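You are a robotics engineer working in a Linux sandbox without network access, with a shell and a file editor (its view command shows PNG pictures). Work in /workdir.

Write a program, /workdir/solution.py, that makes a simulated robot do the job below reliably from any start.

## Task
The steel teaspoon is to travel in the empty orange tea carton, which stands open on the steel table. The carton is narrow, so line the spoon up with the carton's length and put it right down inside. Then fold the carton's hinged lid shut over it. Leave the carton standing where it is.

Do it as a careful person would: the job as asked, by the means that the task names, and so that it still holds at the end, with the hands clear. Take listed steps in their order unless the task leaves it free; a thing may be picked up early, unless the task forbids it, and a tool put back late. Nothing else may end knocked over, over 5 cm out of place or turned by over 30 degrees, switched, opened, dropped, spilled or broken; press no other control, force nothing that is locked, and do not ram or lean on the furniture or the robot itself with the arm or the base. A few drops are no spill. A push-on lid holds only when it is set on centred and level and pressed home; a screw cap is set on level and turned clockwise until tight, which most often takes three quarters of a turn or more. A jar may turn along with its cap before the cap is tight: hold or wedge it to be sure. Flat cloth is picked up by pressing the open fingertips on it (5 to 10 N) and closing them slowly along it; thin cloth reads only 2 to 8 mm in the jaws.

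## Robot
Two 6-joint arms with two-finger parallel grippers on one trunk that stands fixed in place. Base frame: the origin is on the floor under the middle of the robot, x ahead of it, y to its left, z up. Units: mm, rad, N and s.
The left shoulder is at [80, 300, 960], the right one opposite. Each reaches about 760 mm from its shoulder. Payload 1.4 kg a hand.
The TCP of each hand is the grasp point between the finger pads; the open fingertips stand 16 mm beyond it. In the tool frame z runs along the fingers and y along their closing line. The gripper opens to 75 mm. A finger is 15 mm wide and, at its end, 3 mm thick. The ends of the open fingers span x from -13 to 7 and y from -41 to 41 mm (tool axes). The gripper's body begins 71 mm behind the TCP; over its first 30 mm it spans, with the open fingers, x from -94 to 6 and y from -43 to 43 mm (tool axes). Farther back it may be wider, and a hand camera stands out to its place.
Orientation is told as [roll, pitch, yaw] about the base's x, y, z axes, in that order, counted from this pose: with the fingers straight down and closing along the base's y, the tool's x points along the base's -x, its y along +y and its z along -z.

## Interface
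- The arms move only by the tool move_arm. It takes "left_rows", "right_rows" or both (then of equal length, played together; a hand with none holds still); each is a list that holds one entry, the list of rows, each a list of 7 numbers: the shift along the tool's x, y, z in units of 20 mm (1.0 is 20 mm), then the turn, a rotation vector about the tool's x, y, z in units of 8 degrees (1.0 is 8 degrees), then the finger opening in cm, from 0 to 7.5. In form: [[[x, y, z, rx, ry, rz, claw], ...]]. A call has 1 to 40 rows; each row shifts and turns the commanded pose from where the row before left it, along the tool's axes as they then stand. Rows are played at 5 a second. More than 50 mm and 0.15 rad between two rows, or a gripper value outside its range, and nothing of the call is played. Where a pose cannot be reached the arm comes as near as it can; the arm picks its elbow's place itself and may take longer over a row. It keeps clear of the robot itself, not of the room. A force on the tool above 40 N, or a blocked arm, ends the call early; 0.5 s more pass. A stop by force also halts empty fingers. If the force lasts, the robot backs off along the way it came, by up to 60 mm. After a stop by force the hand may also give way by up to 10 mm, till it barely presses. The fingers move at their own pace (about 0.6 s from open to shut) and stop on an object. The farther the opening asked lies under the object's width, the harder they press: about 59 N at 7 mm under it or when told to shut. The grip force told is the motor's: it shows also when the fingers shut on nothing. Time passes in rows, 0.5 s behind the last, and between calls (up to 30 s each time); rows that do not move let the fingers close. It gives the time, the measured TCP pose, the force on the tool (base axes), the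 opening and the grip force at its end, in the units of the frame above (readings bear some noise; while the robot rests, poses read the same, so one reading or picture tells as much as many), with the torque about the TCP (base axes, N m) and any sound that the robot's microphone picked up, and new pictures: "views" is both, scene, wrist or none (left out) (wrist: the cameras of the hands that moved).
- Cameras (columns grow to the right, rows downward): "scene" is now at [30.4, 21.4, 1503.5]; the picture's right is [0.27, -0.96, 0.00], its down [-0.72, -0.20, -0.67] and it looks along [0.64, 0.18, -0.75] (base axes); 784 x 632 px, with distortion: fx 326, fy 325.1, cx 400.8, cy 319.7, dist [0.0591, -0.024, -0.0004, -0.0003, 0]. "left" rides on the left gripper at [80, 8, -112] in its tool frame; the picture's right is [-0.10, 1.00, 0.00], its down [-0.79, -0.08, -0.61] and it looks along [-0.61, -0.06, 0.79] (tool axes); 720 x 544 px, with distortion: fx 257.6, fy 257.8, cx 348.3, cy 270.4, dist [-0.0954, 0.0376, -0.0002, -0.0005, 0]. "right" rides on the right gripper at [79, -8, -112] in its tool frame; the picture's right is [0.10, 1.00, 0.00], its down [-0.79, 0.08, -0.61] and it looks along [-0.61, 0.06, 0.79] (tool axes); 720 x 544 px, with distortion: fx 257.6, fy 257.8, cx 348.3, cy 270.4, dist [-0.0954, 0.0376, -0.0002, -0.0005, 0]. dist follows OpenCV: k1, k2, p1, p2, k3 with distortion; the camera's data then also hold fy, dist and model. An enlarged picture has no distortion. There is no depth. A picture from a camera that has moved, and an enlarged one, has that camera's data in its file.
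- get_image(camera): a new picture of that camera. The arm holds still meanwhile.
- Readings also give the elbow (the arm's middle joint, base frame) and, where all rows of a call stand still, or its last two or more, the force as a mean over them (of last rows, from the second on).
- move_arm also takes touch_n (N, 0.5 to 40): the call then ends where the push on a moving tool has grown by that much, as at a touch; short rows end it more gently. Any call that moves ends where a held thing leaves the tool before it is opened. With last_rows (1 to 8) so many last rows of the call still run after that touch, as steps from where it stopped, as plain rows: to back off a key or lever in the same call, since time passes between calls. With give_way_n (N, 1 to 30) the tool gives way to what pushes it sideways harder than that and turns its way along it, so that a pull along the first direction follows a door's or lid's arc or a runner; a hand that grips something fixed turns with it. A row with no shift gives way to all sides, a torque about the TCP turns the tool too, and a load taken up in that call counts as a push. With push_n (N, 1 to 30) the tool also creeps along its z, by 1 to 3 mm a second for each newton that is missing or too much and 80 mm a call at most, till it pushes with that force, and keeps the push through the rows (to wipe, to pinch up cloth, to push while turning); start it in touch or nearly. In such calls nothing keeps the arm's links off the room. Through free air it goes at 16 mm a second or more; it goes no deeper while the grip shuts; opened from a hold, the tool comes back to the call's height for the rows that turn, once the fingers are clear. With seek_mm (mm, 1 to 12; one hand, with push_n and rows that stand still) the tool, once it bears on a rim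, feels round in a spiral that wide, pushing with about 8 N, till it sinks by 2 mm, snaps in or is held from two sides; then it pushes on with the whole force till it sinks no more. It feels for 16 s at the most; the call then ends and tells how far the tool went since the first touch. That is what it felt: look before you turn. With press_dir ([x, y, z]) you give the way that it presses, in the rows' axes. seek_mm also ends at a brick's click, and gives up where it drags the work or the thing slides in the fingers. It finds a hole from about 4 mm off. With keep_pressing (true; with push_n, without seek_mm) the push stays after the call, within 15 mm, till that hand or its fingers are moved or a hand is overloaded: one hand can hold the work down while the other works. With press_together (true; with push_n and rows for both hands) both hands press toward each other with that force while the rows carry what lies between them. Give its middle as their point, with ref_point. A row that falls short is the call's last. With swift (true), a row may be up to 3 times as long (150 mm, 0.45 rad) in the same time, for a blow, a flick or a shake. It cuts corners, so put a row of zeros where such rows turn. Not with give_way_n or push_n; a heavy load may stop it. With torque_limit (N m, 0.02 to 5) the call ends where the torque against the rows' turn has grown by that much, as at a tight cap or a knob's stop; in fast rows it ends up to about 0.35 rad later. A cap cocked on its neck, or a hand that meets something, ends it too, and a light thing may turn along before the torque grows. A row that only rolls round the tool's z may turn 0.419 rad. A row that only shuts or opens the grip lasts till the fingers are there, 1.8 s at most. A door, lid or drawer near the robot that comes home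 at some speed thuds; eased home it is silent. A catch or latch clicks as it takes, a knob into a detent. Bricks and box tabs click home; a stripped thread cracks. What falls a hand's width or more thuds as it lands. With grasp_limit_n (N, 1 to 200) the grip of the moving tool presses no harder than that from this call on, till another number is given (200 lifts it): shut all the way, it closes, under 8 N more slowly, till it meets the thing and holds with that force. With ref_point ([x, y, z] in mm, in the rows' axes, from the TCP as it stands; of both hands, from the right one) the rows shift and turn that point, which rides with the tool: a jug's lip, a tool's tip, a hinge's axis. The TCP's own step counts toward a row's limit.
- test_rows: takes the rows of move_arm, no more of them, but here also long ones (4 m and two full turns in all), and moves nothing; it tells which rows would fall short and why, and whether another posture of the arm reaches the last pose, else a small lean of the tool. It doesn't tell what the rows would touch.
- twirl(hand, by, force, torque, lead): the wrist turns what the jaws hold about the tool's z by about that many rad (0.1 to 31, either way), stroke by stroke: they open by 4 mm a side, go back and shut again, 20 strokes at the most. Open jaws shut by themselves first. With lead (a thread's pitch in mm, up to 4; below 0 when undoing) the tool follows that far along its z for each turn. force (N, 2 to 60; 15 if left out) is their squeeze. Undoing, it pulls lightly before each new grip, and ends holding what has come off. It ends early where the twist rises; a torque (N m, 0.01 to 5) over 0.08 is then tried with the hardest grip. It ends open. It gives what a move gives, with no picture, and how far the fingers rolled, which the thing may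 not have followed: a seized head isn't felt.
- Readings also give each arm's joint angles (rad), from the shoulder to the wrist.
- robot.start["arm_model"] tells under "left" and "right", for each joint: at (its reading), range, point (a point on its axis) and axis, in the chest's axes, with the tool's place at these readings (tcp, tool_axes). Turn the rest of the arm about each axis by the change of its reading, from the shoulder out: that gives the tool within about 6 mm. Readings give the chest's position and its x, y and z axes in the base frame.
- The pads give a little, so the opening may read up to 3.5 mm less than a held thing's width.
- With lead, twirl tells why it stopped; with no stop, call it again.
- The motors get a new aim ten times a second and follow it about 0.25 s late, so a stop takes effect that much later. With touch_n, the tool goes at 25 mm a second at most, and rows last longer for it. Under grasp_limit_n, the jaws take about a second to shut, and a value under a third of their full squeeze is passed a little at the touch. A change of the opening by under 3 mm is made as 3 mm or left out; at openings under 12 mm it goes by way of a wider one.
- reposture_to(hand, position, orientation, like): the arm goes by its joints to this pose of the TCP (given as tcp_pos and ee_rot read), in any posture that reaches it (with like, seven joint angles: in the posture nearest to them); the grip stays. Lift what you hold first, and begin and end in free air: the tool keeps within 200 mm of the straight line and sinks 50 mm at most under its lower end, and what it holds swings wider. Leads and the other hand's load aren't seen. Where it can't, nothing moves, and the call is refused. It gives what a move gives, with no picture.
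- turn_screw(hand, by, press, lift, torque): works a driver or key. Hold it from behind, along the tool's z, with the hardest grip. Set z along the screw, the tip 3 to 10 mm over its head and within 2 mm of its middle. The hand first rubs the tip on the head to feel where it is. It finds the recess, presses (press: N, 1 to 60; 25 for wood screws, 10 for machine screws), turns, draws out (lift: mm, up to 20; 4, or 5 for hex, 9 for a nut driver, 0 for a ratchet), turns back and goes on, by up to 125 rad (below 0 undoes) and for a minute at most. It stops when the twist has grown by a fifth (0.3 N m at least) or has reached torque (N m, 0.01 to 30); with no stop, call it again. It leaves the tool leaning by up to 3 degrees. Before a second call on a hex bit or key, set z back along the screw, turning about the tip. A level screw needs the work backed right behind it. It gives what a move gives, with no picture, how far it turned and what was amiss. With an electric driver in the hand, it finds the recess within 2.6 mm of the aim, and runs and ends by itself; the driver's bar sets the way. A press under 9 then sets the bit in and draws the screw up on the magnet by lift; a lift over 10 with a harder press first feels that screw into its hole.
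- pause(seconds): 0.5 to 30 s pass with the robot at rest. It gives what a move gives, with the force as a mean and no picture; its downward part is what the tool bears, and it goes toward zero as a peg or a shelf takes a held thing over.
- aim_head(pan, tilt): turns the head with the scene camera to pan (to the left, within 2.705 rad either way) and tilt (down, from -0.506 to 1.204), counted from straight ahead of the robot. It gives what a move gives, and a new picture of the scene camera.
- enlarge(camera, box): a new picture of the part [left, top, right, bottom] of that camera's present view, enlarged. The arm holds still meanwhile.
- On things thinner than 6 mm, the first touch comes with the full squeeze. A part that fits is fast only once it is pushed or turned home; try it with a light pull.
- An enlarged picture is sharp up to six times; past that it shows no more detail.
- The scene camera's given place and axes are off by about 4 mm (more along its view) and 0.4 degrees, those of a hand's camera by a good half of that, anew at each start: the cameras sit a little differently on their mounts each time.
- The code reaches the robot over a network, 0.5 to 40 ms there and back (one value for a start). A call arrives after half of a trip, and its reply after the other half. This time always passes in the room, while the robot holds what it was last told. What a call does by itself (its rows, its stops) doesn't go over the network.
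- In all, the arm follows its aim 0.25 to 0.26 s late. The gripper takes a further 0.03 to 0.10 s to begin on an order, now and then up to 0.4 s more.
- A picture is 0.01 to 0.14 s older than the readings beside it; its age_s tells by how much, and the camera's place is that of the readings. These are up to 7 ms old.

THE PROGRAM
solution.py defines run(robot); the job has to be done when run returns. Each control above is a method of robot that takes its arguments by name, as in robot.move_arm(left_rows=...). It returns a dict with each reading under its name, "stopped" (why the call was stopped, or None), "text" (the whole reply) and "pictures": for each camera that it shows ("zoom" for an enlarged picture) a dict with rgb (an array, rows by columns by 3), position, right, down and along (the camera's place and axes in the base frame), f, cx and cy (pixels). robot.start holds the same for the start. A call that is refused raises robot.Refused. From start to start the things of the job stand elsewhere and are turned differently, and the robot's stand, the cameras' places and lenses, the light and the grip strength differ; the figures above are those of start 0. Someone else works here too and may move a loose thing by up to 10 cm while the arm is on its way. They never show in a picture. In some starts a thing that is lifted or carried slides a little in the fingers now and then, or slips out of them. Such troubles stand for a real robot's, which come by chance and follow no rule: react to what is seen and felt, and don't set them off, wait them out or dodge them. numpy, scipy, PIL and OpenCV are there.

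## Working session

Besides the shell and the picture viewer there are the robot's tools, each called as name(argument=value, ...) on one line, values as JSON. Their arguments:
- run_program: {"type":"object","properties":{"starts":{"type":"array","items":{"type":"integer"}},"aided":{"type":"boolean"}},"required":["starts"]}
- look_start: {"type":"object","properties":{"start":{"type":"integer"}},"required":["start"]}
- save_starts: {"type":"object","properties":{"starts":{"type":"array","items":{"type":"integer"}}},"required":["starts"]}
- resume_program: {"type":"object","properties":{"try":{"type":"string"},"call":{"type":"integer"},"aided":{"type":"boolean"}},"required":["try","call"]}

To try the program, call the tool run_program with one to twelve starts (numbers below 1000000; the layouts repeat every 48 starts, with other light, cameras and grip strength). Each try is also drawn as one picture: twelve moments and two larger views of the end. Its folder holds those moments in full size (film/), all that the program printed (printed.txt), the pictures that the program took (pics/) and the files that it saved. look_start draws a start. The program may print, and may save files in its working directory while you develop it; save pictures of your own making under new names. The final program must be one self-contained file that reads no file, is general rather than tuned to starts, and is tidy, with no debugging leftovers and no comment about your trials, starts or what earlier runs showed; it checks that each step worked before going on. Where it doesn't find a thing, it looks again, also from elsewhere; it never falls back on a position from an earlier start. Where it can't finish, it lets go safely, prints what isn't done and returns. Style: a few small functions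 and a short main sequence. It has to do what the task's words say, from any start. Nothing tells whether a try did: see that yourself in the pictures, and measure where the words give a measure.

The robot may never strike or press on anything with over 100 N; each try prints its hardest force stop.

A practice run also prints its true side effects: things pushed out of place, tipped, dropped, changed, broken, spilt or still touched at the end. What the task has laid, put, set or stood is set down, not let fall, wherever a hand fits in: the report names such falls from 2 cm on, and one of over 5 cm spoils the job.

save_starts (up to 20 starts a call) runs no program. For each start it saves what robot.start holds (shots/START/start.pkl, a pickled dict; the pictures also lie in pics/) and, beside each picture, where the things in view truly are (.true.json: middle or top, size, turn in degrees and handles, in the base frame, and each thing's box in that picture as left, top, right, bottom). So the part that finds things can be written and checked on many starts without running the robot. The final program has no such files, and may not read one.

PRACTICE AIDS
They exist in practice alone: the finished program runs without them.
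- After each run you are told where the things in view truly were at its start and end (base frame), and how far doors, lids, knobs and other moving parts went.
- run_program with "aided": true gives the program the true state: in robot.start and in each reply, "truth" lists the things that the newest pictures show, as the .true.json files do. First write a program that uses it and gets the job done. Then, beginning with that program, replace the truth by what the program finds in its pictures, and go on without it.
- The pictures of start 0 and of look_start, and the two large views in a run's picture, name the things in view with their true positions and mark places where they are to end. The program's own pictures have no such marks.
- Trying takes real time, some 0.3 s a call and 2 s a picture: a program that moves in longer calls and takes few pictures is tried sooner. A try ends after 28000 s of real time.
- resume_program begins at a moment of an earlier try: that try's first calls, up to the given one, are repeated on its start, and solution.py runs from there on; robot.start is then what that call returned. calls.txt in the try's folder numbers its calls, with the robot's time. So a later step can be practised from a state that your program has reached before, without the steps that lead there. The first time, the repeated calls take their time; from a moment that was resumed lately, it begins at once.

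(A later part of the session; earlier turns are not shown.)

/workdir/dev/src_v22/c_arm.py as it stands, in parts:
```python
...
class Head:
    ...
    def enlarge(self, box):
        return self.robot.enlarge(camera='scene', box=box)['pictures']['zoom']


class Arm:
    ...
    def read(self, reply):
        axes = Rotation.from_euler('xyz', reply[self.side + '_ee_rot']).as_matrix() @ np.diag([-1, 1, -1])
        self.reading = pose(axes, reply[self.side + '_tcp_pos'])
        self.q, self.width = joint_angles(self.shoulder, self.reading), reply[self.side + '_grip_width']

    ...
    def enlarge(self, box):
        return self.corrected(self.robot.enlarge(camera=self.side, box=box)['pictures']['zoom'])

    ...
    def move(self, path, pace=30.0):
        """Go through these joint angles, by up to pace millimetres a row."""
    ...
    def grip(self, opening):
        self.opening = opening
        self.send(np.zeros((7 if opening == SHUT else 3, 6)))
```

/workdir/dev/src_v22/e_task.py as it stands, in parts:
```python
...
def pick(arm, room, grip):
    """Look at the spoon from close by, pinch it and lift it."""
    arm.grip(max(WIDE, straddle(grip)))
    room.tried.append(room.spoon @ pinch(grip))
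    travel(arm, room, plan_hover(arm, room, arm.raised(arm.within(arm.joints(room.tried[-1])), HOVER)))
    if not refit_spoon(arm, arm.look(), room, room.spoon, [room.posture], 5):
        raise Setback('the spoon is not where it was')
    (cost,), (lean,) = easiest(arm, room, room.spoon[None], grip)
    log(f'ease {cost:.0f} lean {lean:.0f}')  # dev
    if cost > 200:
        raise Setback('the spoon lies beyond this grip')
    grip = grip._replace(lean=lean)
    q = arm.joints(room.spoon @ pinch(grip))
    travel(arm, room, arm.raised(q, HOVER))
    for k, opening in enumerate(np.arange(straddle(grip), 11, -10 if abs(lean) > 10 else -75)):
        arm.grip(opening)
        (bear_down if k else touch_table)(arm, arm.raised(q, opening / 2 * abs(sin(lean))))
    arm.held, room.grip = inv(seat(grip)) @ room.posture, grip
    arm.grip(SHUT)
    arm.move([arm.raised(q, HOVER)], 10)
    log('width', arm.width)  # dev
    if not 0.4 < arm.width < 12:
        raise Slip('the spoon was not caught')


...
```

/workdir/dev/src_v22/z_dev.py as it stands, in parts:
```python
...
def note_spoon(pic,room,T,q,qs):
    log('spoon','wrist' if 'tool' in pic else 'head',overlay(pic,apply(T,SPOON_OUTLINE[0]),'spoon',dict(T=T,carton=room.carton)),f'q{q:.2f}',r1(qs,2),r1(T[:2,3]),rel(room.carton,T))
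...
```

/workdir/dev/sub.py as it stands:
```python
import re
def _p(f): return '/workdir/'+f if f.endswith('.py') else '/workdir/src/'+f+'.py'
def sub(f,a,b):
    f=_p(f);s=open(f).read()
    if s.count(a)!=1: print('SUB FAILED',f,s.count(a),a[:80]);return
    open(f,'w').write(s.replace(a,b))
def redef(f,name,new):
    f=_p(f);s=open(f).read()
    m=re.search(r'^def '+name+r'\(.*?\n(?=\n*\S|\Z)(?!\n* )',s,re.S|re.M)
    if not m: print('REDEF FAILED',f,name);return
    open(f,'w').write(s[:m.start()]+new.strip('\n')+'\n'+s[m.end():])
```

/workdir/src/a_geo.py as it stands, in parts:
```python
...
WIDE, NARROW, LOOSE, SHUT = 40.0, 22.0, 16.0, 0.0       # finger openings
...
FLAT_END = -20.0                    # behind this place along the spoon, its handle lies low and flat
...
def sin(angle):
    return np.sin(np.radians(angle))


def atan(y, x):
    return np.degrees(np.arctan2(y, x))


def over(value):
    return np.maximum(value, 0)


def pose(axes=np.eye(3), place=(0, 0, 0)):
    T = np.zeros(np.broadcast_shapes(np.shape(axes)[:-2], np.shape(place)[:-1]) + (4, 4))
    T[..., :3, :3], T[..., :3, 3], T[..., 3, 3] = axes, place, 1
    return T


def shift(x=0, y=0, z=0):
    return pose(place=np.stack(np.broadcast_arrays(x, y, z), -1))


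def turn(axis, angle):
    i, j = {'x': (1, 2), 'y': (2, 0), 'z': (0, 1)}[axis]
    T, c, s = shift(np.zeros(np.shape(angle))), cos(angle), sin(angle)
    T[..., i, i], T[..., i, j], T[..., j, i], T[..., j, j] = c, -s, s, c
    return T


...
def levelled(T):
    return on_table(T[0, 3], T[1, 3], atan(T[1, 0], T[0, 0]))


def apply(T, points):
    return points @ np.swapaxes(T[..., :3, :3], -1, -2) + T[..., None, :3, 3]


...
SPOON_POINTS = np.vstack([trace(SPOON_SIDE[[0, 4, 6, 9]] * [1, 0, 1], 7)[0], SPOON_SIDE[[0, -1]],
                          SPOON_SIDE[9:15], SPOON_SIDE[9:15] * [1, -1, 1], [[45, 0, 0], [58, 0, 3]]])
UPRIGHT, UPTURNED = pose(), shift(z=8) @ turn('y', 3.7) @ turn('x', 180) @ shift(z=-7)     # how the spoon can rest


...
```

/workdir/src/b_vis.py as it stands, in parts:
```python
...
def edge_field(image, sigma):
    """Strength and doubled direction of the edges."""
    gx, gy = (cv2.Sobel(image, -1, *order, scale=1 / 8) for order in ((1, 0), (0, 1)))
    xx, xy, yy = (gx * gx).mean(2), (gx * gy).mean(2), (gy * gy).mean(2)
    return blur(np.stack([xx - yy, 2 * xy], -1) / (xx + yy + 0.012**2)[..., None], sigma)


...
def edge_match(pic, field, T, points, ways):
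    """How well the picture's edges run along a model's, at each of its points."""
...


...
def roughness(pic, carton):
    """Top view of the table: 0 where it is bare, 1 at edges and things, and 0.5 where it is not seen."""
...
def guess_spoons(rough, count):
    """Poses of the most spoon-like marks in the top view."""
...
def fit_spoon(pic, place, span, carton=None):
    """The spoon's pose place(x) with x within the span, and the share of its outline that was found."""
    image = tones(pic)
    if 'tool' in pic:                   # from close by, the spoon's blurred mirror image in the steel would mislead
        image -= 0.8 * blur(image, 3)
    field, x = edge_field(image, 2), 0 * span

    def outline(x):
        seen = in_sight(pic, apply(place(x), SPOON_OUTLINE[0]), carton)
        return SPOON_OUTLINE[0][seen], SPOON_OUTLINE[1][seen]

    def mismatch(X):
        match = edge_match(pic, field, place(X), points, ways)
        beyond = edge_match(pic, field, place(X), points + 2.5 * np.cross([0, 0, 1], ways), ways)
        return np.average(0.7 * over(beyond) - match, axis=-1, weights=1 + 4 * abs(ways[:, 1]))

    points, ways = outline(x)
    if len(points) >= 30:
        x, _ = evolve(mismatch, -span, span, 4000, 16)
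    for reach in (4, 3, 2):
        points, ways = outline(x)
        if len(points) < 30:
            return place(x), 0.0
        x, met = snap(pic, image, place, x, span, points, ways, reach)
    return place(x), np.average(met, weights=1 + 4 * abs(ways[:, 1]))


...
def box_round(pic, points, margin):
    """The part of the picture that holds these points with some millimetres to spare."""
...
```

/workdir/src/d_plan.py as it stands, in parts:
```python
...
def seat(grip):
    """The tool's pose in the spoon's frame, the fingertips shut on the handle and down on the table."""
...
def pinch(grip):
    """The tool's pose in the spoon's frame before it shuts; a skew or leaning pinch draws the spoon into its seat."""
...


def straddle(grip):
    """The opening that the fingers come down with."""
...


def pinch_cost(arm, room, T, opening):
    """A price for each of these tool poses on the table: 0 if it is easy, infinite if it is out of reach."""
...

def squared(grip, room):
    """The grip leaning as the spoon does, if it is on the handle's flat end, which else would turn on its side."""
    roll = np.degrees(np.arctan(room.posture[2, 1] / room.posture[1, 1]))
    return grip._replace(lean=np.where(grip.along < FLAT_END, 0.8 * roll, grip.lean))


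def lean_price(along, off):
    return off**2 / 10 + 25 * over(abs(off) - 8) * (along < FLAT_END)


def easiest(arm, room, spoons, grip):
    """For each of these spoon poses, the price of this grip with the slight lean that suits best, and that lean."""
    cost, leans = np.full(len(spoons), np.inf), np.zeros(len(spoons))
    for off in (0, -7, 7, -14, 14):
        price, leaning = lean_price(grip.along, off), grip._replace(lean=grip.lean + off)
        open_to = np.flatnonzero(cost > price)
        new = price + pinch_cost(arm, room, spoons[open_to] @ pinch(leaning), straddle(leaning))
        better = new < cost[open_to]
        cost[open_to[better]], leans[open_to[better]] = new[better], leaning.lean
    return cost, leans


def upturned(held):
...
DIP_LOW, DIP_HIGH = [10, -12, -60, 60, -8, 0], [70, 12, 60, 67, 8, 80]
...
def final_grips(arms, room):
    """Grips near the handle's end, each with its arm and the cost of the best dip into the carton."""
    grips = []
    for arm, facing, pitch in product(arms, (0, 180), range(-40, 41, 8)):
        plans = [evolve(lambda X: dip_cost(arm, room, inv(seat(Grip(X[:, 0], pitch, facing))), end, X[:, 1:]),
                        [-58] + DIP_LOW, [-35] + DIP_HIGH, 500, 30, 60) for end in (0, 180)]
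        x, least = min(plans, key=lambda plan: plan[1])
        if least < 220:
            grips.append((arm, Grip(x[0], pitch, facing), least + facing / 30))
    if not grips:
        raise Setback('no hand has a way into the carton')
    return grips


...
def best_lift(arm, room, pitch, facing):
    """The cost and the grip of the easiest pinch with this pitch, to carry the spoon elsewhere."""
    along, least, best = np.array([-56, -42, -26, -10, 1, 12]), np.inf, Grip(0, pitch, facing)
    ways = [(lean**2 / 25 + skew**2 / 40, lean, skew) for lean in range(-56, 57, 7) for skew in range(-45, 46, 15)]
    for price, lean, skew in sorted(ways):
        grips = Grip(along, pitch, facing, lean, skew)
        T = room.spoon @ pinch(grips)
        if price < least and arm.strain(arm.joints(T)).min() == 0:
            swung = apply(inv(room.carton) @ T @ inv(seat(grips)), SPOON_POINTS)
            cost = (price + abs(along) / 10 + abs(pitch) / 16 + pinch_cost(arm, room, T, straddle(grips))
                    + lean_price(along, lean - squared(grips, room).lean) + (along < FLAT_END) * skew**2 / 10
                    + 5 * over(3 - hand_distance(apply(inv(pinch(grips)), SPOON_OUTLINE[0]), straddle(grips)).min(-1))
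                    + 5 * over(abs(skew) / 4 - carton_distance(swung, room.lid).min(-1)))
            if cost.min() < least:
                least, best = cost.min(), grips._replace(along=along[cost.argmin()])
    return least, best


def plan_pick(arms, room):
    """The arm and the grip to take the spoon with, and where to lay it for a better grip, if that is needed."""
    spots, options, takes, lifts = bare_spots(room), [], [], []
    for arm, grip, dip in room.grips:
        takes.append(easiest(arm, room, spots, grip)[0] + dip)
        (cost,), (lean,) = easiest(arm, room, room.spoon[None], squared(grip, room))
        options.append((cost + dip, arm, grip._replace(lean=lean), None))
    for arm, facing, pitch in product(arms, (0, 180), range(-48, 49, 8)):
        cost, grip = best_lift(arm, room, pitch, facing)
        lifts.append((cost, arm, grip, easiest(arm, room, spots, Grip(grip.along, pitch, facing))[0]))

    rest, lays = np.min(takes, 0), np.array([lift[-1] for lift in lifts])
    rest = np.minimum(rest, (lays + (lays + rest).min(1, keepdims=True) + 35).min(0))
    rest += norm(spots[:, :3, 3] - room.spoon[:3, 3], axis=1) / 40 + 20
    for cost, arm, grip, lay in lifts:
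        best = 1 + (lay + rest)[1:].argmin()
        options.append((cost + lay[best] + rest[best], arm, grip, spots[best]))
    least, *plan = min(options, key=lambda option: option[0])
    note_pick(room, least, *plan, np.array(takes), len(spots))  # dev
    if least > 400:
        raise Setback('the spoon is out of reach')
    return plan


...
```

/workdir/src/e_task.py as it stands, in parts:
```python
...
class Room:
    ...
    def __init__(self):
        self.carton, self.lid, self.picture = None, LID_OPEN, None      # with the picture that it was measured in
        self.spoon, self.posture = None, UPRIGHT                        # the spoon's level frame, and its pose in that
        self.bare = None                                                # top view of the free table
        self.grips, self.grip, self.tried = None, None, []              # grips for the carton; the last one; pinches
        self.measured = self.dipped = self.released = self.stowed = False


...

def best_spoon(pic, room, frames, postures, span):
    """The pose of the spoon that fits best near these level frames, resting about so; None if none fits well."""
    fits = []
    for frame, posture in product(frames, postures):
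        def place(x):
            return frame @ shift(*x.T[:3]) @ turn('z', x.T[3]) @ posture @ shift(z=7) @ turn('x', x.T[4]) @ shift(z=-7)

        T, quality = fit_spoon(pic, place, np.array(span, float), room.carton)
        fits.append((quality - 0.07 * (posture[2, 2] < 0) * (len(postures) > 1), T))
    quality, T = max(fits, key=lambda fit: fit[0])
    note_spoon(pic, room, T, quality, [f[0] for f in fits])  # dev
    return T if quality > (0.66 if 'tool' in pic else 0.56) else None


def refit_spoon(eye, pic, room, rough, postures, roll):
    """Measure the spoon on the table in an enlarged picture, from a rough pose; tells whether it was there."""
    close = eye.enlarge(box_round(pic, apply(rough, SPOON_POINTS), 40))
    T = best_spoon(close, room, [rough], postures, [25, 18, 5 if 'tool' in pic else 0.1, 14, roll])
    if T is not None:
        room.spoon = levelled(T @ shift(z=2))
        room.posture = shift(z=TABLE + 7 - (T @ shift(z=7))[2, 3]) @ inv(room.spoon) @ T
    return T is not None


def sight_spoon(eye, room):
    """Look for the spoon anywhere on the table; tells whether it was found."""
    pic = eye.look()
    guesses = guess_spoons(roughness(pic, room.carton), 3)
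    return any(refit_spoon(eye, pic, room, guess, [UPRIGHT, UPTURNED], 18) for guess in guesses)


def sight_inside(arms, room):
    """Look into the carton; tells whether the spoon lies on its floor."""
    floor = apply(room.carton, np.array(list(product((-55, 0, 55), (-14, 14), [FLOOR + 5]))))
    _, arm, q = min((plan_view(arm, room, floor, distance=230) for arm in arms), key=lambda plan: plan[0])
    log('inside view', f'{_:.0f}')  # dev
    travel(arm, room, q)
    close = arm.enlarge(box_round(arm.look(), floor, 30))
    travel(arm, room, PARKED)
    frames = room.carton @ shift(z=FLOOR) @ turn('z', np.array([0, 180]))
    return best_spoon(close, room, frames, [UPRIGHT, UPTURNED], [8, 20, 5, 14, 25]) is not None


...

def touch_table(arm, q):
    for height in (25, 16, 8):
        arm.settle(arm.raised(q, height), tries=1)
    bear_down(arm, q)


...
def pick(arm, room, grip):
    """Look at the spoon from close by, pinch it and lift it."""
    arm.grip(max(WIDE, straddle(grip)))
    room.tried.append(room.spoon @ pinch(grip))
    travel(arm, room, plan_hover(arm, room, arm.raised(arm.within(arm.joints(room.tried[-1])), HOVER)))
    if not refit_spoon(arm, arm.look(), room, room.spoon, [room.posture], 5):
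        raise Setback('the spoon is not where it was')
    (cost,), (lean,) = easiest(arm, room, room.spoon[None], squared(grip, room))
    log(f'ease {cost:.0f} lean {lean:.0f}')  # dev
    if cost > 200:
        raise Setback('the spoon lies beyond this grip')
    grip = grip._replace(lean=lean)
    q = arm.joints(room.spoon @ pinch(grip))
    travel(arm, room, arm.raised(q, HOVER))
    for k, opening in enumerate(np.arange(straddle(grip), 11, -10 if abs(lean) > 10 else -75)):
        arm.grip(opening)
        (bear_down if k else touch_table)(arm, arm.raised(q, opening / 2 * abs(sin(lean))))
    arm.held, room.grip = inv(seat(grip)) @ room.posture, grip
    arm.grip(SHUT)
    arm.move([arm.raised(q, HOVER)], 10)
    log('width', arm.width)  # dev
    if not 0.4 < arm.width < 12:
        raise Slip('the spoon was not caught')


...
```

```bash
cd /workdir && for f in dev/off.py dev/t_dip.py dev/t_top.py dev/t_spec.py dev/t_spec2.py dev/x4.py dev/stat2.py dev/t_hold.py; do echo "#### $f"; cat $f; done; ls runs | tail -30; ls dev
```

```text
#### dev/off.py
from types import SimpleNamespace
import sys,time,pickle;sys.path.insert(0,'dev')
from tools import *
exec(''.join(open(f'src/{f}.py').read() for f in('a_geo','b_vis','c_arm','d_plan')))
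LOG=[]
def note_plan(arm,spoon,x,c): LOG.append(f"{arm.side[0]}{'free' if spoon is None else 'dir'} {c:.0f} s{x[0]:.0f} p{x[1]:.0f} a{x[2]:.0f} r{x[4]:.0f} g{x[7]:.0f}")
def note_shift(arm,facing,along,pitch,lean,spot,c): LOG.append(f"SHIFT {arm.side[0]} {c:.0f} f{facing} s{along:.0f} p{pitch:.0f} l{lean:.0f} {np.round(spot)}")
def note_dip(arm,room,x,c,end,way,wc,bottom): LOG.append(f"DIP {c:.0f} way {wc:.0f}")
def note_fold(arm,x,c): LOG.append(f"{arm.side[0]}fold {c:.0f} {x.round().astype(int)}")
def setup(s):
    st=pickle.load(open(f'shots/{s}/start.pkl','rb'));rb=SimpleNamespace(start=st)
    arms=[Arm(rb,h) for h in('left','right')];sp,b=layout(s)
    room=SimpleNamespace(carton=on_table(*b['centre'][:2],b['yaw']),lid=LID_OPEN,spoon=on_table(*sp['centre'][:2],sp['yaw']),tried=[],posture=UPRIGHT)
    return st,arms,room

def gdesc(g): return 'none' if g is None else f"f{g.facing} s{g.along:.0f} p{g.pitch} l{g.lean} k{g.skew}"
def note_pick(room,least,arm,grip,put,takes,n):
    t=f"{least:.0f} (dir {takes[:,0].min():.0f} 1st {takes.min():.0f} best {min(g[2] for g in room.grips):.0f} n{n}) {arm.side[0]} {gdesc(grip)}"
    if put is not None: t+=f" -> {put[:2,3].round()}"
    LOG.append(t)
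#### dev/t_dip.py
exec(open('dev/off.py').read())
from multiprocessing import Pool
def note_dip(arm,room,x,c,end,way,wc,bottom): LOG.append(f"{c:.0f}/{wc:.0f}")
def one(s):
    LOG.clear();t=time.time()
    st,arms,room=setup(s);grips=final_grips(arms,room);r=np.random.default_rng(s)
    grips.sort(key=lambda g:g[2]);out=[]
    for arm,g,c in [grips[k] for k in r.integers(0,min(len(grips),14),5)]:
        post=UPTURNED if r.random()<.25 else shift(z=7)@turn('x',r.uniform(-10,10))@shift(z=-7)
        arm.held=inv(seat(g))@post
        try: plan_dip(arm,room)
        except Setback: LOG.append('!')
        out.append(f"{arm.side[0]}{g.pitch}{'U' if post is UPTURNED else ''}:{c:.0f}>{LOG[-1]}")
    return f"{s} "+' '.join(out)+f' {time.time()-t:.0f}s'
with Pool(2) as p:
    for r in p.imap(one,[int(a) for a in sys.argv[1:]] or range(48)): print(r)
#### dev/t_top.py
exec(open('dev/off.py').read())
from multiprocessing import Pool
def one(s):
    LOG.clear();t=time.time()
    st,arms,room=setup(s);pic=st['pictures']['scene']
    room.bare=bare_table(roughness(pic,room.carton),room)
    room.grips=final_grips(arms,room)
    im=sample(pic['rgb'],project(pic,GRID))[...,::-1].copy()
    im[(room.bare>25)]=im[(room.bare>25)]*0.7+np.array([60,0,0])
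    spots=bare_spots(room)
    takes=np.array([dip+easiest(arm,room,spots,grip)[0] for arm,grip,dip in room.grips]);who=takes.argmin(0)
    def px(p): return tuple(int(v) for v in (p[1::-1]-GRID[0,0,1::-1])/2)
    for T,c,w in zip(spots,takes.min(0),who):
        if c<130: cv2.circle(im,px(T[:3,3]),1,(0,255,0) if room.grips[w][0].side=='left' else (0,0,255),-1)
    for p in apply(room.carton,carton_points(105)): cv2.circle(im,px(p),0,(0,255,255),-1)
    for p in apply(room.spoon,SPOON_OUTLINE[0]): cv2.circle(im,px(p),0,(255,0,255),-1)
    try: arm,grip,put=plan_pick(arms,room)
    except Exception as e: put=None
    if put is not None: cv2.circle(im,px(put[:3,3]),5,(255,255,0),1)
    cv2.imwrite(f'view/top{s}.png',im[::-1,::-1])
    return f"{s} {LOG[0]} "+f'{time.time()-t:.0f}s'
if __name__=='__main__':
    with Pool(2) as p:
        for r in p.imap(one,[int(a) for a in sys.argv[1:]] or range(48)): print(r)
#### dev/t_spec.py
exec(open('dev/off.py').read())
import glob,re
from multiprocessing import Pool
cv2.setNumThreads(1)
def resting(roll):
    size=abs((roll+180)%360-180)
    return shift(z=np.interp(size,[20,155,180],[7,5,8]))@turn('y',np.interp(size,[20,155,180],[0,-3,3.7]))@turn('x',roll)@shift(z=-7)
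def one(a):
    f,true,tilt=a
    meta,png,extra,truth=pickle.load(open(f,'rb'));pic=dict(meta,rgb=cv2.imdecode(png,1)[...,::-1].copy())
    frame=levelled(extra['T']@shift(z=7));out=[]
    image=tones(pic)
    if 'tool' in pic: image-=0.8*blur(image,3)
    field=edge_field(image,1.2)
    for roll,span in ((0,18),(180,6),(155,4),(205,4)):
        def place(x): return frame @ shift(*x.T[:3]) @ turn('z', x.T[3]) @ resting(roll+x.T[4])
        S,q=fit_spoon(pic,place,np.array([25,18,5 if 'tool' in pic else .1,14,span]),extra['carton'])
        seen=in_sight(pic,apply(S,SPOON_OUTLINE[0]),extra['carton']);P,W=SPOON_OUTLINE[0][seen],SPOON_OUTLINE[1][seen]
        if len(P)<30: out.append((0,0,0,0));continue
        m=np.average(edge_match(pic,field,S,P,W),weights=1+4*abs(W[:,1]))
        c=max(edge_match(pic,field,S,*trace([(-78,y,2),(-102,y,2)],3)).mean() for y in range(-6,7,2))
        out.append((q,m,c,seen.mean()))
    return f,'tool' in pic,true,tilt,np.array(out)
jobs=[];r=np.random.default_rng(0)
for f in sorted(glob.glob('runs/02[0-9]_*/log.txt')):
    for l in open(f):
        m=re.search(r'spoon (head|wrist) o(\d+) q(\S+) \[(.*?)\].*err \[(.*?)\].*true (\d+)',l)
        if not m or m[4].count(',')==3: continue
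        e=norm([float(v) for v in m[5].split(',')][:2]);t=int(m[6])
        if 30<e<120: continue
        if e<30 and t<90 and float(m[3])>0.75 and r.random()<0.75: continue
        jobs.append((f[:-7]+f'd{m[2]}_spoon.pkl',e<30,t))
print(len(jobs))
with Pool(2) as p: R=p.map(one,jobs)
pickle.dump(R,open('dev/spec.pkl','wb'))
#### dev/t_spec2.py
import pickle,numpy as np
R=pickle.load(open('dev/spec.pkl','rb'))
for name,fn in (('q',lambda o:o[:,0]),('m',lambda o:o[:,1]),('q+m',lambda o:(o[:,0]+o[:,1])/2),('q-c',lambda o:o[:,0]-0.25*np.maximum(o[:,2]-.1,0)),('q+m-c',lambda o:(o[:,0]+o[:,1])/2-0.25*np.maximum(o[:,2]-.1,0))):
    for w in (False,True):
        T=np.sort([fn(o).max() for f,wr,t,ti,o in R if wr==w and t]);F=np.sort([fn(o).max() for f,wr,t,ti,o in R if wr==w and not t])
        cls=lambda ti:[0] if ti<90 else [1] if ti>170 else [2,3]
        D=np.sort([fn(o)[cls(ti)].max()-np.delete(fn(o),cls(ti)).max() for f,wr,t,ti,o in R if wr==w and t and ti<90])
        U=np.sort([fn(o)[cls(ti)].max()-np.delete(fn(o),cls(ti)).max() for f,wr,t,ti,o in R if wr==w and t and ti>90])
        print(name,'wrist' if w else 'head',len(T),T[:5].round(2),len(F),F[-4:].round(2),'upright margin',D[:4].round(2),'up',U[:3].round(2))
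print([(f[5:],o[:,0].round(2).tolist()) for f,wr,t,ti,o in R if ti==155 and t][::3])
#### dev/x4.py


def real_run(robot):
    global squared
    head, arms, room = Head(robot), [Arm(robot, 'left'), Arm(robot, 'right')], Room()
    DEV.room = room;rng=np.random.default_rng(int(robot.start['right_tcp_pos'][0]*10+robot.start['left_tcp_pos'][1]*10));old=squared;n=0
    for _ in range(60):
        try:
            clear_hands(head, arms, room)
            if not room.measured:
                find_carton(head, room);measure_arms(head, arms, room)
            if not sight_spoon(head, room):
                find_carton(head, room);continue
            room.tried=[]
            room.bare = bare_table(roughness(room.picture, room.carton), room)
            along=int(rng.choice([-57,-42,-33]));match=bool(rng.random()<0.35)
            squared=old if match else (lambda grip,room: grip)
            opts=[(easiest(arm,room,room.spoon[None],squared(Grip(along,p,f),room))[0][0]+rng.uniform(0,4),arm,Grip(along,p,f)) for arm in arms for p in range(-32,33,8) for f in (0,180)]
            c,arm,grip=min(opts,key=lambda o:o[0])
            if c>12:
                c,arm,grip=min([(*best_lift(arm,room,p,f)[:1],arm,best_lift(arm,room,p,f)[1]) for arm in arms for p in (-32,0,32) for f in (0,180)],key=lambda o:o[0])
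            log(f'PICK 0 {arm.side[0]} {gdesc(grip)}')
            pick(arm, room, grip)
            n+=1
            spots=bare_spots(room,400)
            lay(arm,room,spots,norm(spots[:,:2,3]-[500,-60],axis=1)/15+3*over(70-carton_distance(apply(inv(room.carton) @ spots, SPOON_POINTS), room.lid).min(-1)))
        except Setback as e:
            log('!',e);n+=1
        if n>=26: break
#### dev/stat2.py
import sys;a=sys.argv[1];sys.argv=['',a]
src=open('dev/stat_pinch.py').read().split("rows.sort")[0];exec(src)
from collections import defaultdict
G=defaultdict(list)
for r in rows:
    G[(r['s'],'rolled' if abs(r['roll'])>9 else 'flat  ','lean' if abs(r['lean'])>8 else 'none')].append(f"{r['w']}{'U' if r['up'] else ''}" if r['w']>3 else f"[{r['w']} p{r['p']} l{r['lean']} r{r['roll']:.0f} {r['run'][-2:]}{r['arm']}]")
for k in sorted(G): print(k,len(G[k]),' '.join(G[k]))
#### dev/t_hold.py
exec(open('dev/t_spoon.py').read().split("if __name__")[0])
def oneh(f):
    pic,extra,truth=load(f);t=truth['teaspoon'];S=extra['carton']@inv(tp(truth['tea box']))@tp(t)
    held=extra['held'];spoon=pic['tool']@held;pivot=shift(*apply(inv(held),np.array([[1,0,14.0]]))[0])
    T,q=fit_spoon(pic,lambda x: spoon@pivot@twist(x)@inv(pivot),np.array([8,1,1.5,15,12,8.0]))
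    c=(extra['carton']@inv(tp(truth['tea box']))@np.r_[t['centre'],1])[:3]
    def e(T): return np.round((T@[0,0,7,1])[:3]-c,0).tolist(),round((atan(T[1,0],T[0,0])-atan(S[1,0],S[0,0])+180)%360-180)
    return f"{f[5:-9]} q{q:.2f} n{in_sight(pic,apply(T,SPOON_OUTLINE[0])).sum()} moved {apart(spoon,T):.0f} nom {e(spoon)} fit {e(T)}"
with Pool(2) as p: print('\n'.join(p.map(oneh,sorted(glob.glob('runs/018_start*/d*_hold.pkl')))))
018_start24
018_start3
018_start8
019_start24
020_start24
021_start2
021_start24
021_start5
022_start13
022_start17
022_start22
022_start24
022_start39
022_start8
023_start11
023_start17
023_start33
023_start39
023_start41
023_start47
024_start25
024_start38
024_start4
024_start42
024_start45
024_start46
025_start25
025_start42
025_start45
025_start46
base.py
e1.py
e2.py
e3.py
e4.py
e5.py
e6.py
geo0.py
kin.py
kin0.py
lib0.py
off.py
recs.py
spec.pkl
src_v18
src_v22
stat2.py
stat_pinch.py
sub.py
t_dip.py
t_dip2.py
t_dip3.py
t_dip4.py
t_fold.py
t_guess.py
t_hold.py
t_lid.py
t_plan.py
t_post.py
t_spec.py
t_spec2.py
t_spoon.py
t_top.py
tools.py
v1.py
v2.py
v3.py
vis0.py
x1.py
x2.py
x3.py
x4.py
```

```bash
cd /workdir && cp -r src dev/src_v25 && cat > /tmp/e.py <<'EOF'
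exec(open('dev/sub.py').read())
sub('a_geo',"""UPRIGHT, UPTURNED = pose(), shift(z=8) @ turn('y', 3.7) @ turn('x', 180) @ shift(z=-7)     # how the spoon can rest
""",'''RESTS = (0, 18), (180, 6), (155, 4), (205, 4)       # the rolls that the spoon can rest at, and how far they vary


def resting(roll):
    """The spoon's pose in the level frame under its handle, when it lies with this roll."""
    size = abs((roll + 180) % 360 - 180)
    height, pitch = (np.interp(size, [20, 155, 180], values) for values in ([7, 5, 8], [0, -3, 3.7]))
    return shift(0, -5 * sin(roll), height) @ turn('y', pitch) @ turn('x', roll) @ shift(z=-7)
''')
sub('b_vis','''"""The spoon's pose place(x) with x within the span, and the share of its outline that was found."""''','''"""The spoon's pose place(x) with x within the span, and how well its outline was found, up to 1."""''')
sub('b_vis',"""    return place(x), np.average(met, weights=1 + 4 * abs(ways[:, 1]))
""","""    match = edge_match(pic, edge_field(image, 1.2), place(x), points, ways)
    return place(x), np.average(met + match, weights=1 + 4 * abs(ways[:, 1])) / 2
""")
s=open('src/d_plan.py').read()
a=s.index('def squared');b=s.index('def lean_price')
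open('src/d_plan.py','w').write(s[:a]+s[b:])
redef('d_plan','lean_price','''
def lean_price(along, lean):
    """A leaning pinch on the handle's flat end is apt to turn the spoon on its side."""
    return lean**2 / 10 + 25 * over(abs(lean) - 8) * (along < FLAT_END)
''')
redef('d_plan','easiest','''
def easiest(arm, room, spoons, grip):
    """For each of these spoon poses, the price of this grip with the slight lean that suits best, and that lean."""
    cost, leans = np.full(len(spoons), np.inf), np.zeros(len(spoons))
    for off in (0, -7, 7, -14, 14):
        price, leaning = lean_price(grip.along, off), grip._replace(lean=grip.lean + off)
        open_to = np.flatnonzero(cost > price)
        new = price + pinch_cost(arm, room, spoons[open_to] @ pinch(leaning), straddle(leaning))
        better = new < cost[open_to]
        cost[open_to[better]], leans[open_to[better]] = new[better], leaning.lean
    return cost, leans
''')
sub('d_plan',"[-58] + DIP_LOW, [-35] + DIP_HIGH","[-43] + DIP_LOW, [-33] + DIP_HIGH")
sub('d_plan',"least + facing / 30))","least + facing / 30 + pitch**2 / 150))")
sub('d_plan',"+ lean_price(along, lean - squared(grips, room).lean) + (along < FLAT_END) * skew**2 / 10","+ lean_price(along, lean) + (along < FLAT_END) * skew**2 / 10 + over(-43 - along)")
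sub('d_plan',"room.spoon[None], squared(grip, room))","room.spoon[None], grip)")
sub('e_task',"room.spoon[None], squared(grip, room))","room.spoon[None], grip)")
sub('e_task',"self.spoon, self.posture = None, UPRIGHT                        # the spoon's level frame, and its pose in that","self.spoon, self.roll = None, 0                                 # the spoon's level frame, and its roll in that")
redef('e_task','best_spoon','''
def best_spoon(pic, room, frames, rests, span):
    """The pose of the spoon that fits best near these level frames, resting so; None if none fits well."""
    fits = []
    for frame, (roll, spread) in product(frames, rests):
        def place(x):
            return frame @ shift(*x.T[:3]) @ turn('z', x.T[3]) @ resting(roll + x.T[4])

        fits.append(fit_spoon(pic, place, np.r_[span, spread], room.carton))
    T, quality = max(fits, key=lambda fit: fit[1])
    note_spoon(pic, room, T, quality, [f[1] for f in fits])  # dev
    return T if quality > 0.57 else None
''')
redef('e_task','refit_spoon','''
def refit_spoon(eye, pic, room, rough, rests):
    """Measure the spoon on the table in an enlarged picture, from a rough pose; tells whether it was there."""
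    close = eye.enlarge(box_round(pic, apply(rough, SPOON_POINTS), 40))
    T = best_spoon(close, room, [rough], rests, [25.0, 18, 5 if 'tool' in pic else 0.1, 14])
    if T is not None:
        room.spoon, room.roll = levelled(T @ shift(z=2)), atan(T[2, 1], T[2, 2])
    return T is not None
''')
sub('e_task',"guess_spoons(roughness(pic, room.carton), 3)","guess_spoons(roughness(pic, room.carton), 4)")
sub('e_task',"guess, [UPRIGHT, UPTURNED], 18)","guess, RESTS)")
sub('e_task',"frames, [UPRIGHT, UPTURNED], [8, 20, 5, 14, 25])","frames, [(0, 25), (180, 28)], [8.0, 20, 5, 14])")
sub('e_task',"room.spoon, [room.posture], 5)","room.spoon, [(room.roll, 5)])")
sub('e_task',"inv(seat(grip)) @ room.posture","inv(seat(grip)) @ resting(room.roll)")
sub('e_task',"""    touch_table(arm, q)
    arm.grip(NARROW)
""","""    touch_table(arm, q)
    arm.move([arm.q - arm.lag / 2], 4)
    arm.grip(NARROW)
""")
sub('dev/off.py',"posture=UPRIGHT","roll=0")
sub('dev/t_dip.py',"post=UPTURNED if r.random()<.25 else shift(z=7)@turn('x',r.uniform(-10,10))@shift(z=-7)","up=r.random()<.25;post=resting(180*up+r.uniform(-10,10))")
sub('dev/t_dip.py',"post is UPTURNED","up")
EOF
python /tmp/e.py; grep -h -B3 -A12 'STOP' runs/025_*/log.txt | cut -c1-200 | head -60
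```

```text
[574]    mv l 9 [478.0, 22.0, 972.0] miss [0.6, 0.5, -13.9] 1.7 F [4.0, -2.0, -0.0] w 8.0  
[574] width 8.0
[575]    mv l 4 [444.0, 45.0, 984.0] miss [-4.7, -1.7, -2.1] 0.6 F [-1.0, 0.0, -0.0] w 0.0 stopped in row 4 (left hand): the held thing left the tool; the commanded pose is now the measured one 
[575] STOP stopped in row 4 (left hand): the held thing left the tool; the commanded pose is now the measured one
[575] ! the spoon slipped
[576]    mv l 16 [311.0, 295.0, 1172.0] miss [0.2, -1.8, -1.1] 0.4 F [0.0, -0.0, -1.0] w 0.0  
[578] spoon head o49 q0.82 [0.82, 0.48] [481.0, 98.6] err [1.8, 0.4, 0.0] yaw -0.1 tilt est 2 true 0
[578] PICK 0 l f0 s-33 p32 l0 k0
[579]    mv l 3 [311.0, 295.0, 1172.0] miss [0.2, -1.9, -1.1] 0.4 F [1.0, -0.0, 0.0] w 40.0  
[580]    mv l 13 [494.0, 134.0, 997.0] miss [-3.5, 3.8, 3.9] 0.6 F [-4.0, 1.0, -1.0] w 40.0  
[583] spoon wrist o50 q0.92 [0.92] [476.6, 94.1] err [-2.7, -4.2, -1.5] yaw -0.4 tilt est 3 true 0
[583] ease 20 lean 0
[584]    mv l 4 [479.0, 69.0, 987.0] miss [-2.3, 4.6, 1.3] 0.6 F [-3.0, 0.0, -1.0] w 40.0  
[585]    mv l 3 [480.0, 68.0, 987.0] miss [-1.8, 3.2, 1.6] 0.3 F [-4.0, 1.0, -1.0] w 22.3  
[586]    mv l 7 [482.0, 66.0, 952.0] miss [0.6, 1.6, 5.9] 0.9 F [-1.0, -0.0, 0.0] w 22.3  
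[587]    mv l 3 [482.0, 66.0, 940.0] miss [0.1, 1.7, 3.5] 0.4 F [2.0, -0.0, 2.0] w 22.3  
--
[218]    mv r 9 [494.0, -27.0, 973.0] miss [1.6, 1.2, -12.7] 1.3 F [3.0, 4.0, 0.0] w 7.5  
[218] width 7.5
[219]    mv r 4 [479.0, -12.0, 990.0] miss [2.5, -1.5, 4.7] 0.4 F [0.0, -0.0, 0.0] w 0.0 stopped in row 4 (right hand): the held thing left the tool; the commanded pose is now the measured one 
[219] STOP stopped in row 4 (right hand): the held thing left the tool; the commanded pose is now the measured one
[219] ! the spoon slipped
[220]    mv r 25 [312.0, -308.0, 1175.0] miss [2.6, 0.1, -0.9] 0.5 F [2.0, 2.0, 7.0] w 0.0  
[222] spoon head o23 q0.85 [0.85, 0.52] [506.0, -32.1] err [2.5, 1.3, 0.0] yaw -1.3 tilt est 13 true 18
[222] PICK 0 l f180 s-33 p-32 l0 k0
[223]    mv l 3 [315.0, 290.0, 1179.0] miss [3.8, 0.5, -3.0] 0.2 F [1.0, -0.0, 2.0] w 40.2  
[224]    mv l 17 [482.0, -9.0, 988.0] miss [6.1, 5.2, 2.1] 0.1 F [-3.0, 3.0, -2.0] w 40.2  
[227] spoon wrist o24 q0.79 [0.79] [501.0, -35.1] err [-2.8, -2.0, 0.2] yaw -1.1 tilt est 16 true 18
[227] ease 20 lean 0
[228]    mv l 3 [483.0, -11.0, 988.0] miss [7.1, 3.2, 2.2] 0.2 F [-4.0, 4.0, -3.0] w 21.1  
[229]    mv l 7 [478.0, -15.0, 951.0] miss [7.6, 2.2, 5.1] 1.0 F [-1.0, 2.0, 2.0] w 21.1  
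[230]    mv l 3 [473.0, -17.0, 939.0] miss [2.8, -0.4, 2.6] 0.7 F [0.0, -0.0, 2.0] w 21.1  
[231]    mv l 3 [469.0, -17.0, 927.0] miss [-0.5, -0.0, -1.5] 0.4 F [-3.0, 3.0, -0.0] w 21.1  
--
[235] touch [3.1, -1.0, -1.1, -1.5] tool axes [1.0, -0.7, 1.1, -0.1, 0.2, -0.1]
[236]    mv l 7 [469.0, -18.0, 920.0] miss [0.1, -2.2, 8.1] 1.0 F [-1.0, 1.0, 4.0] w 6.7  
[237]    mv l 9 [468.0, -17.0, 969.0] miss [-2.5, 0.5, -17.1] 2.0 F [0.0, -1.0, -0.0] w 0.0 stopped in row 9 (left hand): the held thing left the tool; the commanded pose is now the measured one 
[237] STOP stopped in row 9 (left hand): the held thing left the tool; the commanded pose is now the measured one
[237] ! the spoon slipped
[238]    mv l 17 [314.0, 287.0, 1182.0] miss [2.3, -2.2, 0.1] 0.4 F [-1.0, -1.0, -4.0] w 0.0  
[240] spoon head o25 q0.86 [0.86, 0.45] [497.4, -24.7] err [3.1, 1.8, -0.0] yaw -1.2 tilt est 17 true 13
[240] PICK 0 l f180 s-33 p-32 l0 k0
[241]    mv l 3 [313.0, 287.0, 1183.0] miss [1.4, -2.1, 0.5] 0.4 F [-1.0, -1.0, -3.0] w 40.0  
[242]    mv l 16 [468.0, -3.0, 990.0] miss [-0.8, 0.4, 3.7] 0.3 F [-2.0, 1.0, -0.0] w 40.0  
[245] spoon wrist o26 q0.79 [0.79] [489.8, -26.0] err [-4.5, 0.8, 2.7] yaw -1.2 tilt est 19 true 13
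[245] ease 20 lean 0
[246]    mv l 3 [468.0, -4.0, 989.0] miss [-0.7, -0.5, 2.7] 0.1 F [-3.0, 2.0, -1.0] w 21.0  
[247]    mv l 7 [464.0, -4.0, 954.0] miss [2.3, 0.8, 7.8] 0.7 F [1.0, -1.0, 2.0] w 21.0  
[248]    mv l 3 [462.0, -4.0, 939.0] miss [0.5, 0.7, 1.9] 0.6 F [-1.0, 0.0, 2.0] w 21.0  
[249]    mv l 3 [460.0, -4.0, 925.0] miss [-0.6, 0.6, -3.7] 0.2 F [-6.0, 3.0, -2.0] w 21.0  
--
[279] touch [-0.9, -1.1, -1.1] tool axes [-0.2, -1.4, 1.4, 0.1, 0.0, 0.2]
[280]    mv l 7 [473.0, -26.0, 920.0] miss [-0.6, -2.8, 4.4] 0.8 F [0.0, 0.0, 3.0] w 7.2  
[281]    mv l 9 [475.0, -26.0, 964.0] miss [0.5, -1.4, -22.2] 2.6 F [0.0, 0.0, -0.0] w 0.0 stopped in row 8 (left hand): the held thing left the tool; the commanded pose is now the measured one 
[281] STOP stopped in row 8 (left hand): the held thing left the tool; the commanded pose is now the measured one
[281] ! the spoon slipped
[282]    mv l 18 [312.0, 289.0, 1182.0] miss [0.9, -0.9, -0.2] 0.7 F [-1.0, -2.0, -2.0] w 0.0  
[284] spoon head o29 q0.83 [0.83, 0.36] [509.9, -50.7] err [2.4, 1.4, 0.0] yaw -0.5 tilt est 17 true 13
[284] PICK 0 l f180 s-33 p-32 l0 k0
[285]    mv l 3 [310.0, 289.0, 1181.0] miss [-1.0, -0.2, -1.2] 0.4 F [1.0, 0.0, -0.0] w 40.0  
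```

```bash
cd /workdir && grep -h -B8 -A6 'STOP' runs/0[12]*/log.txt | grep -B8 -A6 'STOP.*force' | cut -c1-200 | tail -70; grep -c 'STOP.*force' runs/02*/log.txt | grep -v ':0'
```

```text
[46]    mv r 18 [312.0, -301.0, 1165.0] miss [1.7, 2.3, 2.1] 0.4 F [2.0, 2.0, 3.0] w 39.6  
[46] (dir inf best 37 n1501) [478.0, -109.0]
[46] STAGE 175 r f0 s1 p32 l-43
[47]    mv r 3 [312.0, -301.0, 1164.0] miss [1.6, 2.1, 1.8] 0.4 F [2.0, 1.0, 3.0] w 39.6  
[48]    mv r 33 [656.0, -29.0, 987.0] miss [1.3, -4.2, 2.7] 0.8 F [-8.0, -2.0, -2.0] w 39.6  
[51] spoon wrist o15 q0.77 [0.77, 0.39] [674.0, -16.8] err [8.2, 2.9, 0.0] yaw 0.8 tilt est 2 true 0
[52]    mv r 3 [655.0, -28.0, 978.0] miss [0.6, -2.5, -5.6] 0.7 F [8.0, 2.0, 2.0] w 23.7  
[53]    mv r 4 [658.0, -31.0, 946.0] miss [-6.4, -9.6, -34.2] 5.8 F [-9.0, -2.0, 0.0] w 23.7 stopped in row 3 (right hand): the force on the tool passed its limit at 40 N (the readings are from after 
[53] STOP stopped in row 3 (right hand): the force on the tool passed its limit at 40 N (the readings are from after the stop); the commanded pose is now the measured one
[53] ! the right arm was stopped (stopped in row 3 (
[54]    mv r 19 [655.0, -32.0, 935.0] miss [343.1, 271.6, -218.3] 46.1 F [9.0, 3.0, -0.0] w 23.7 stopped in row 3 (right hand): the force on the tool passed its limit at 40 N (the readings are from af
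[54] STOP stopped in row 3 (right hand): the force on the tool passed its limit at 40 N (the readings are from after the stop); the commanded pose is now the measured one
[54] ! the right arm was stopped (stopped in row 3 (
[55]    mv r 19 [308.0, -303.0, 1167.0] miss [-2.6, -0.5, 5.1] 2.7 F [1.0, 2.0, 5.0] w 23.7  
[57] carton o16 q0.84 lid 105.0 [507.3, 42.4, 903.0] [4.3, 5.1, -1.0, 0.0, 0.0, 0.2]
[59] spoon head o17 q0.43 [0.29, 0.43] [588.1, -382.3] err [-79.1, -359.4, 1.0] yaw 166.8 tilt est 159 true 0
[60] spoon head o18 q0.31 [0.2, 0.31] [718.4, -380.3] err [51.3, -358.7, 1.0] yaw 9.2 tilt est 165 true 0
[61] spoon head o19 q0.36 [0.36, 0.31] [225.7, -51.9] err [-441.2, -30.2, 0.0] yaw -90.9 tilt est 8 true 0
--
[253]    mv r 6 [455.0, -39.0, 948.0] miss [-2.2, 0.9, 3.2] 0.5 F [-1.0, -1.0, 1.0] w 1.5  
[254]    mv r 3 [456.0, -39.0, 939.0] miss [-0.7, 0.9, 3.0] 0.6 F [-1.0, -0.0, 1.0] w 1.5  
[255]    mv r 3 [457.0, -40.0, 929.0] miss [0.1, 0.1, 0.5] 0.1 F [-3.0, -3.0, -0.0] w 1.5  
[256]    mv r 3 [457.0, -40.0, 926.0] miss [0.9, 0.6, 5.4] 0.6 F [-2.0, -1.0, 2.0] w 1.5  
[257]    mv r 2 [457.0, -40.0, 926.0] miss [1.2, 0.8, 8.1] 1.0 F [-2.0, -1.0, 4.0] w 1.5  
[258]    mv r 2 [457.0, -40.0, 925.0] miss [1.4, 1.0, 11.0] 1.3 F [-3.0, -2.0, 3.0] w 1.5  
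[258] touch [5.4, 5.2, 5.1] tool axes [1.3, -1.2, -5.0, 0.5, 0.3, 0.1]
[259]    mv r 3 [457.0, -40.0, 918.0] miss [0.8, 0.9, 3.8] 0.5 F [0.0, 0.0, 0.0] w 22.4 stopped in row 1 (right hand): the force on the tool passed its limit at 40 N (the readings are from after the s
[259] STOP stopped in row 1 (right hand): the force on the tool passed its limit at 40 N (the readings are from after the stop); the commanded pose is now the measured one
[259] ! the right arm was stopped in row 1 (right hand): the force on the tool passed its limit at 40 N (the readings are from after the stop); the commanded pose is now the measured one
[260]    mv r 7 [425.0, -33.0, 976.0] miss [0.5, -1.2, -8.4] 1.3 F [-2.0, -5.0, -2.0] w 22.4  
[261]    mv r 6 [426.0, -32.0, 949.0] miss [0.6, -0.9, 3.7] 0.7 F [-1.0, -0.0, 0.0] w 22.4  
[262]    mv r 3 [425.0, -32.0, 937.0] miss [0.6, -1.1, 0.4] 0.3 F [-3.0, -4.0, -2.0] w 22.4  
[263]    mv r 2 [425.0, -32.0, 931.0] miss [0.5, -0.3, 2.7] 0.1 F [-3.0, -4.0, 0.0] w 22.4  
[264]    mv r 4 [425.0, -32.0, 920.0] miss [0.6, -0.1, -0.7] 0.1 F [-0.0, 0.0, 2.0] w 22.4  
runs/025_start46/log.txt:1
```

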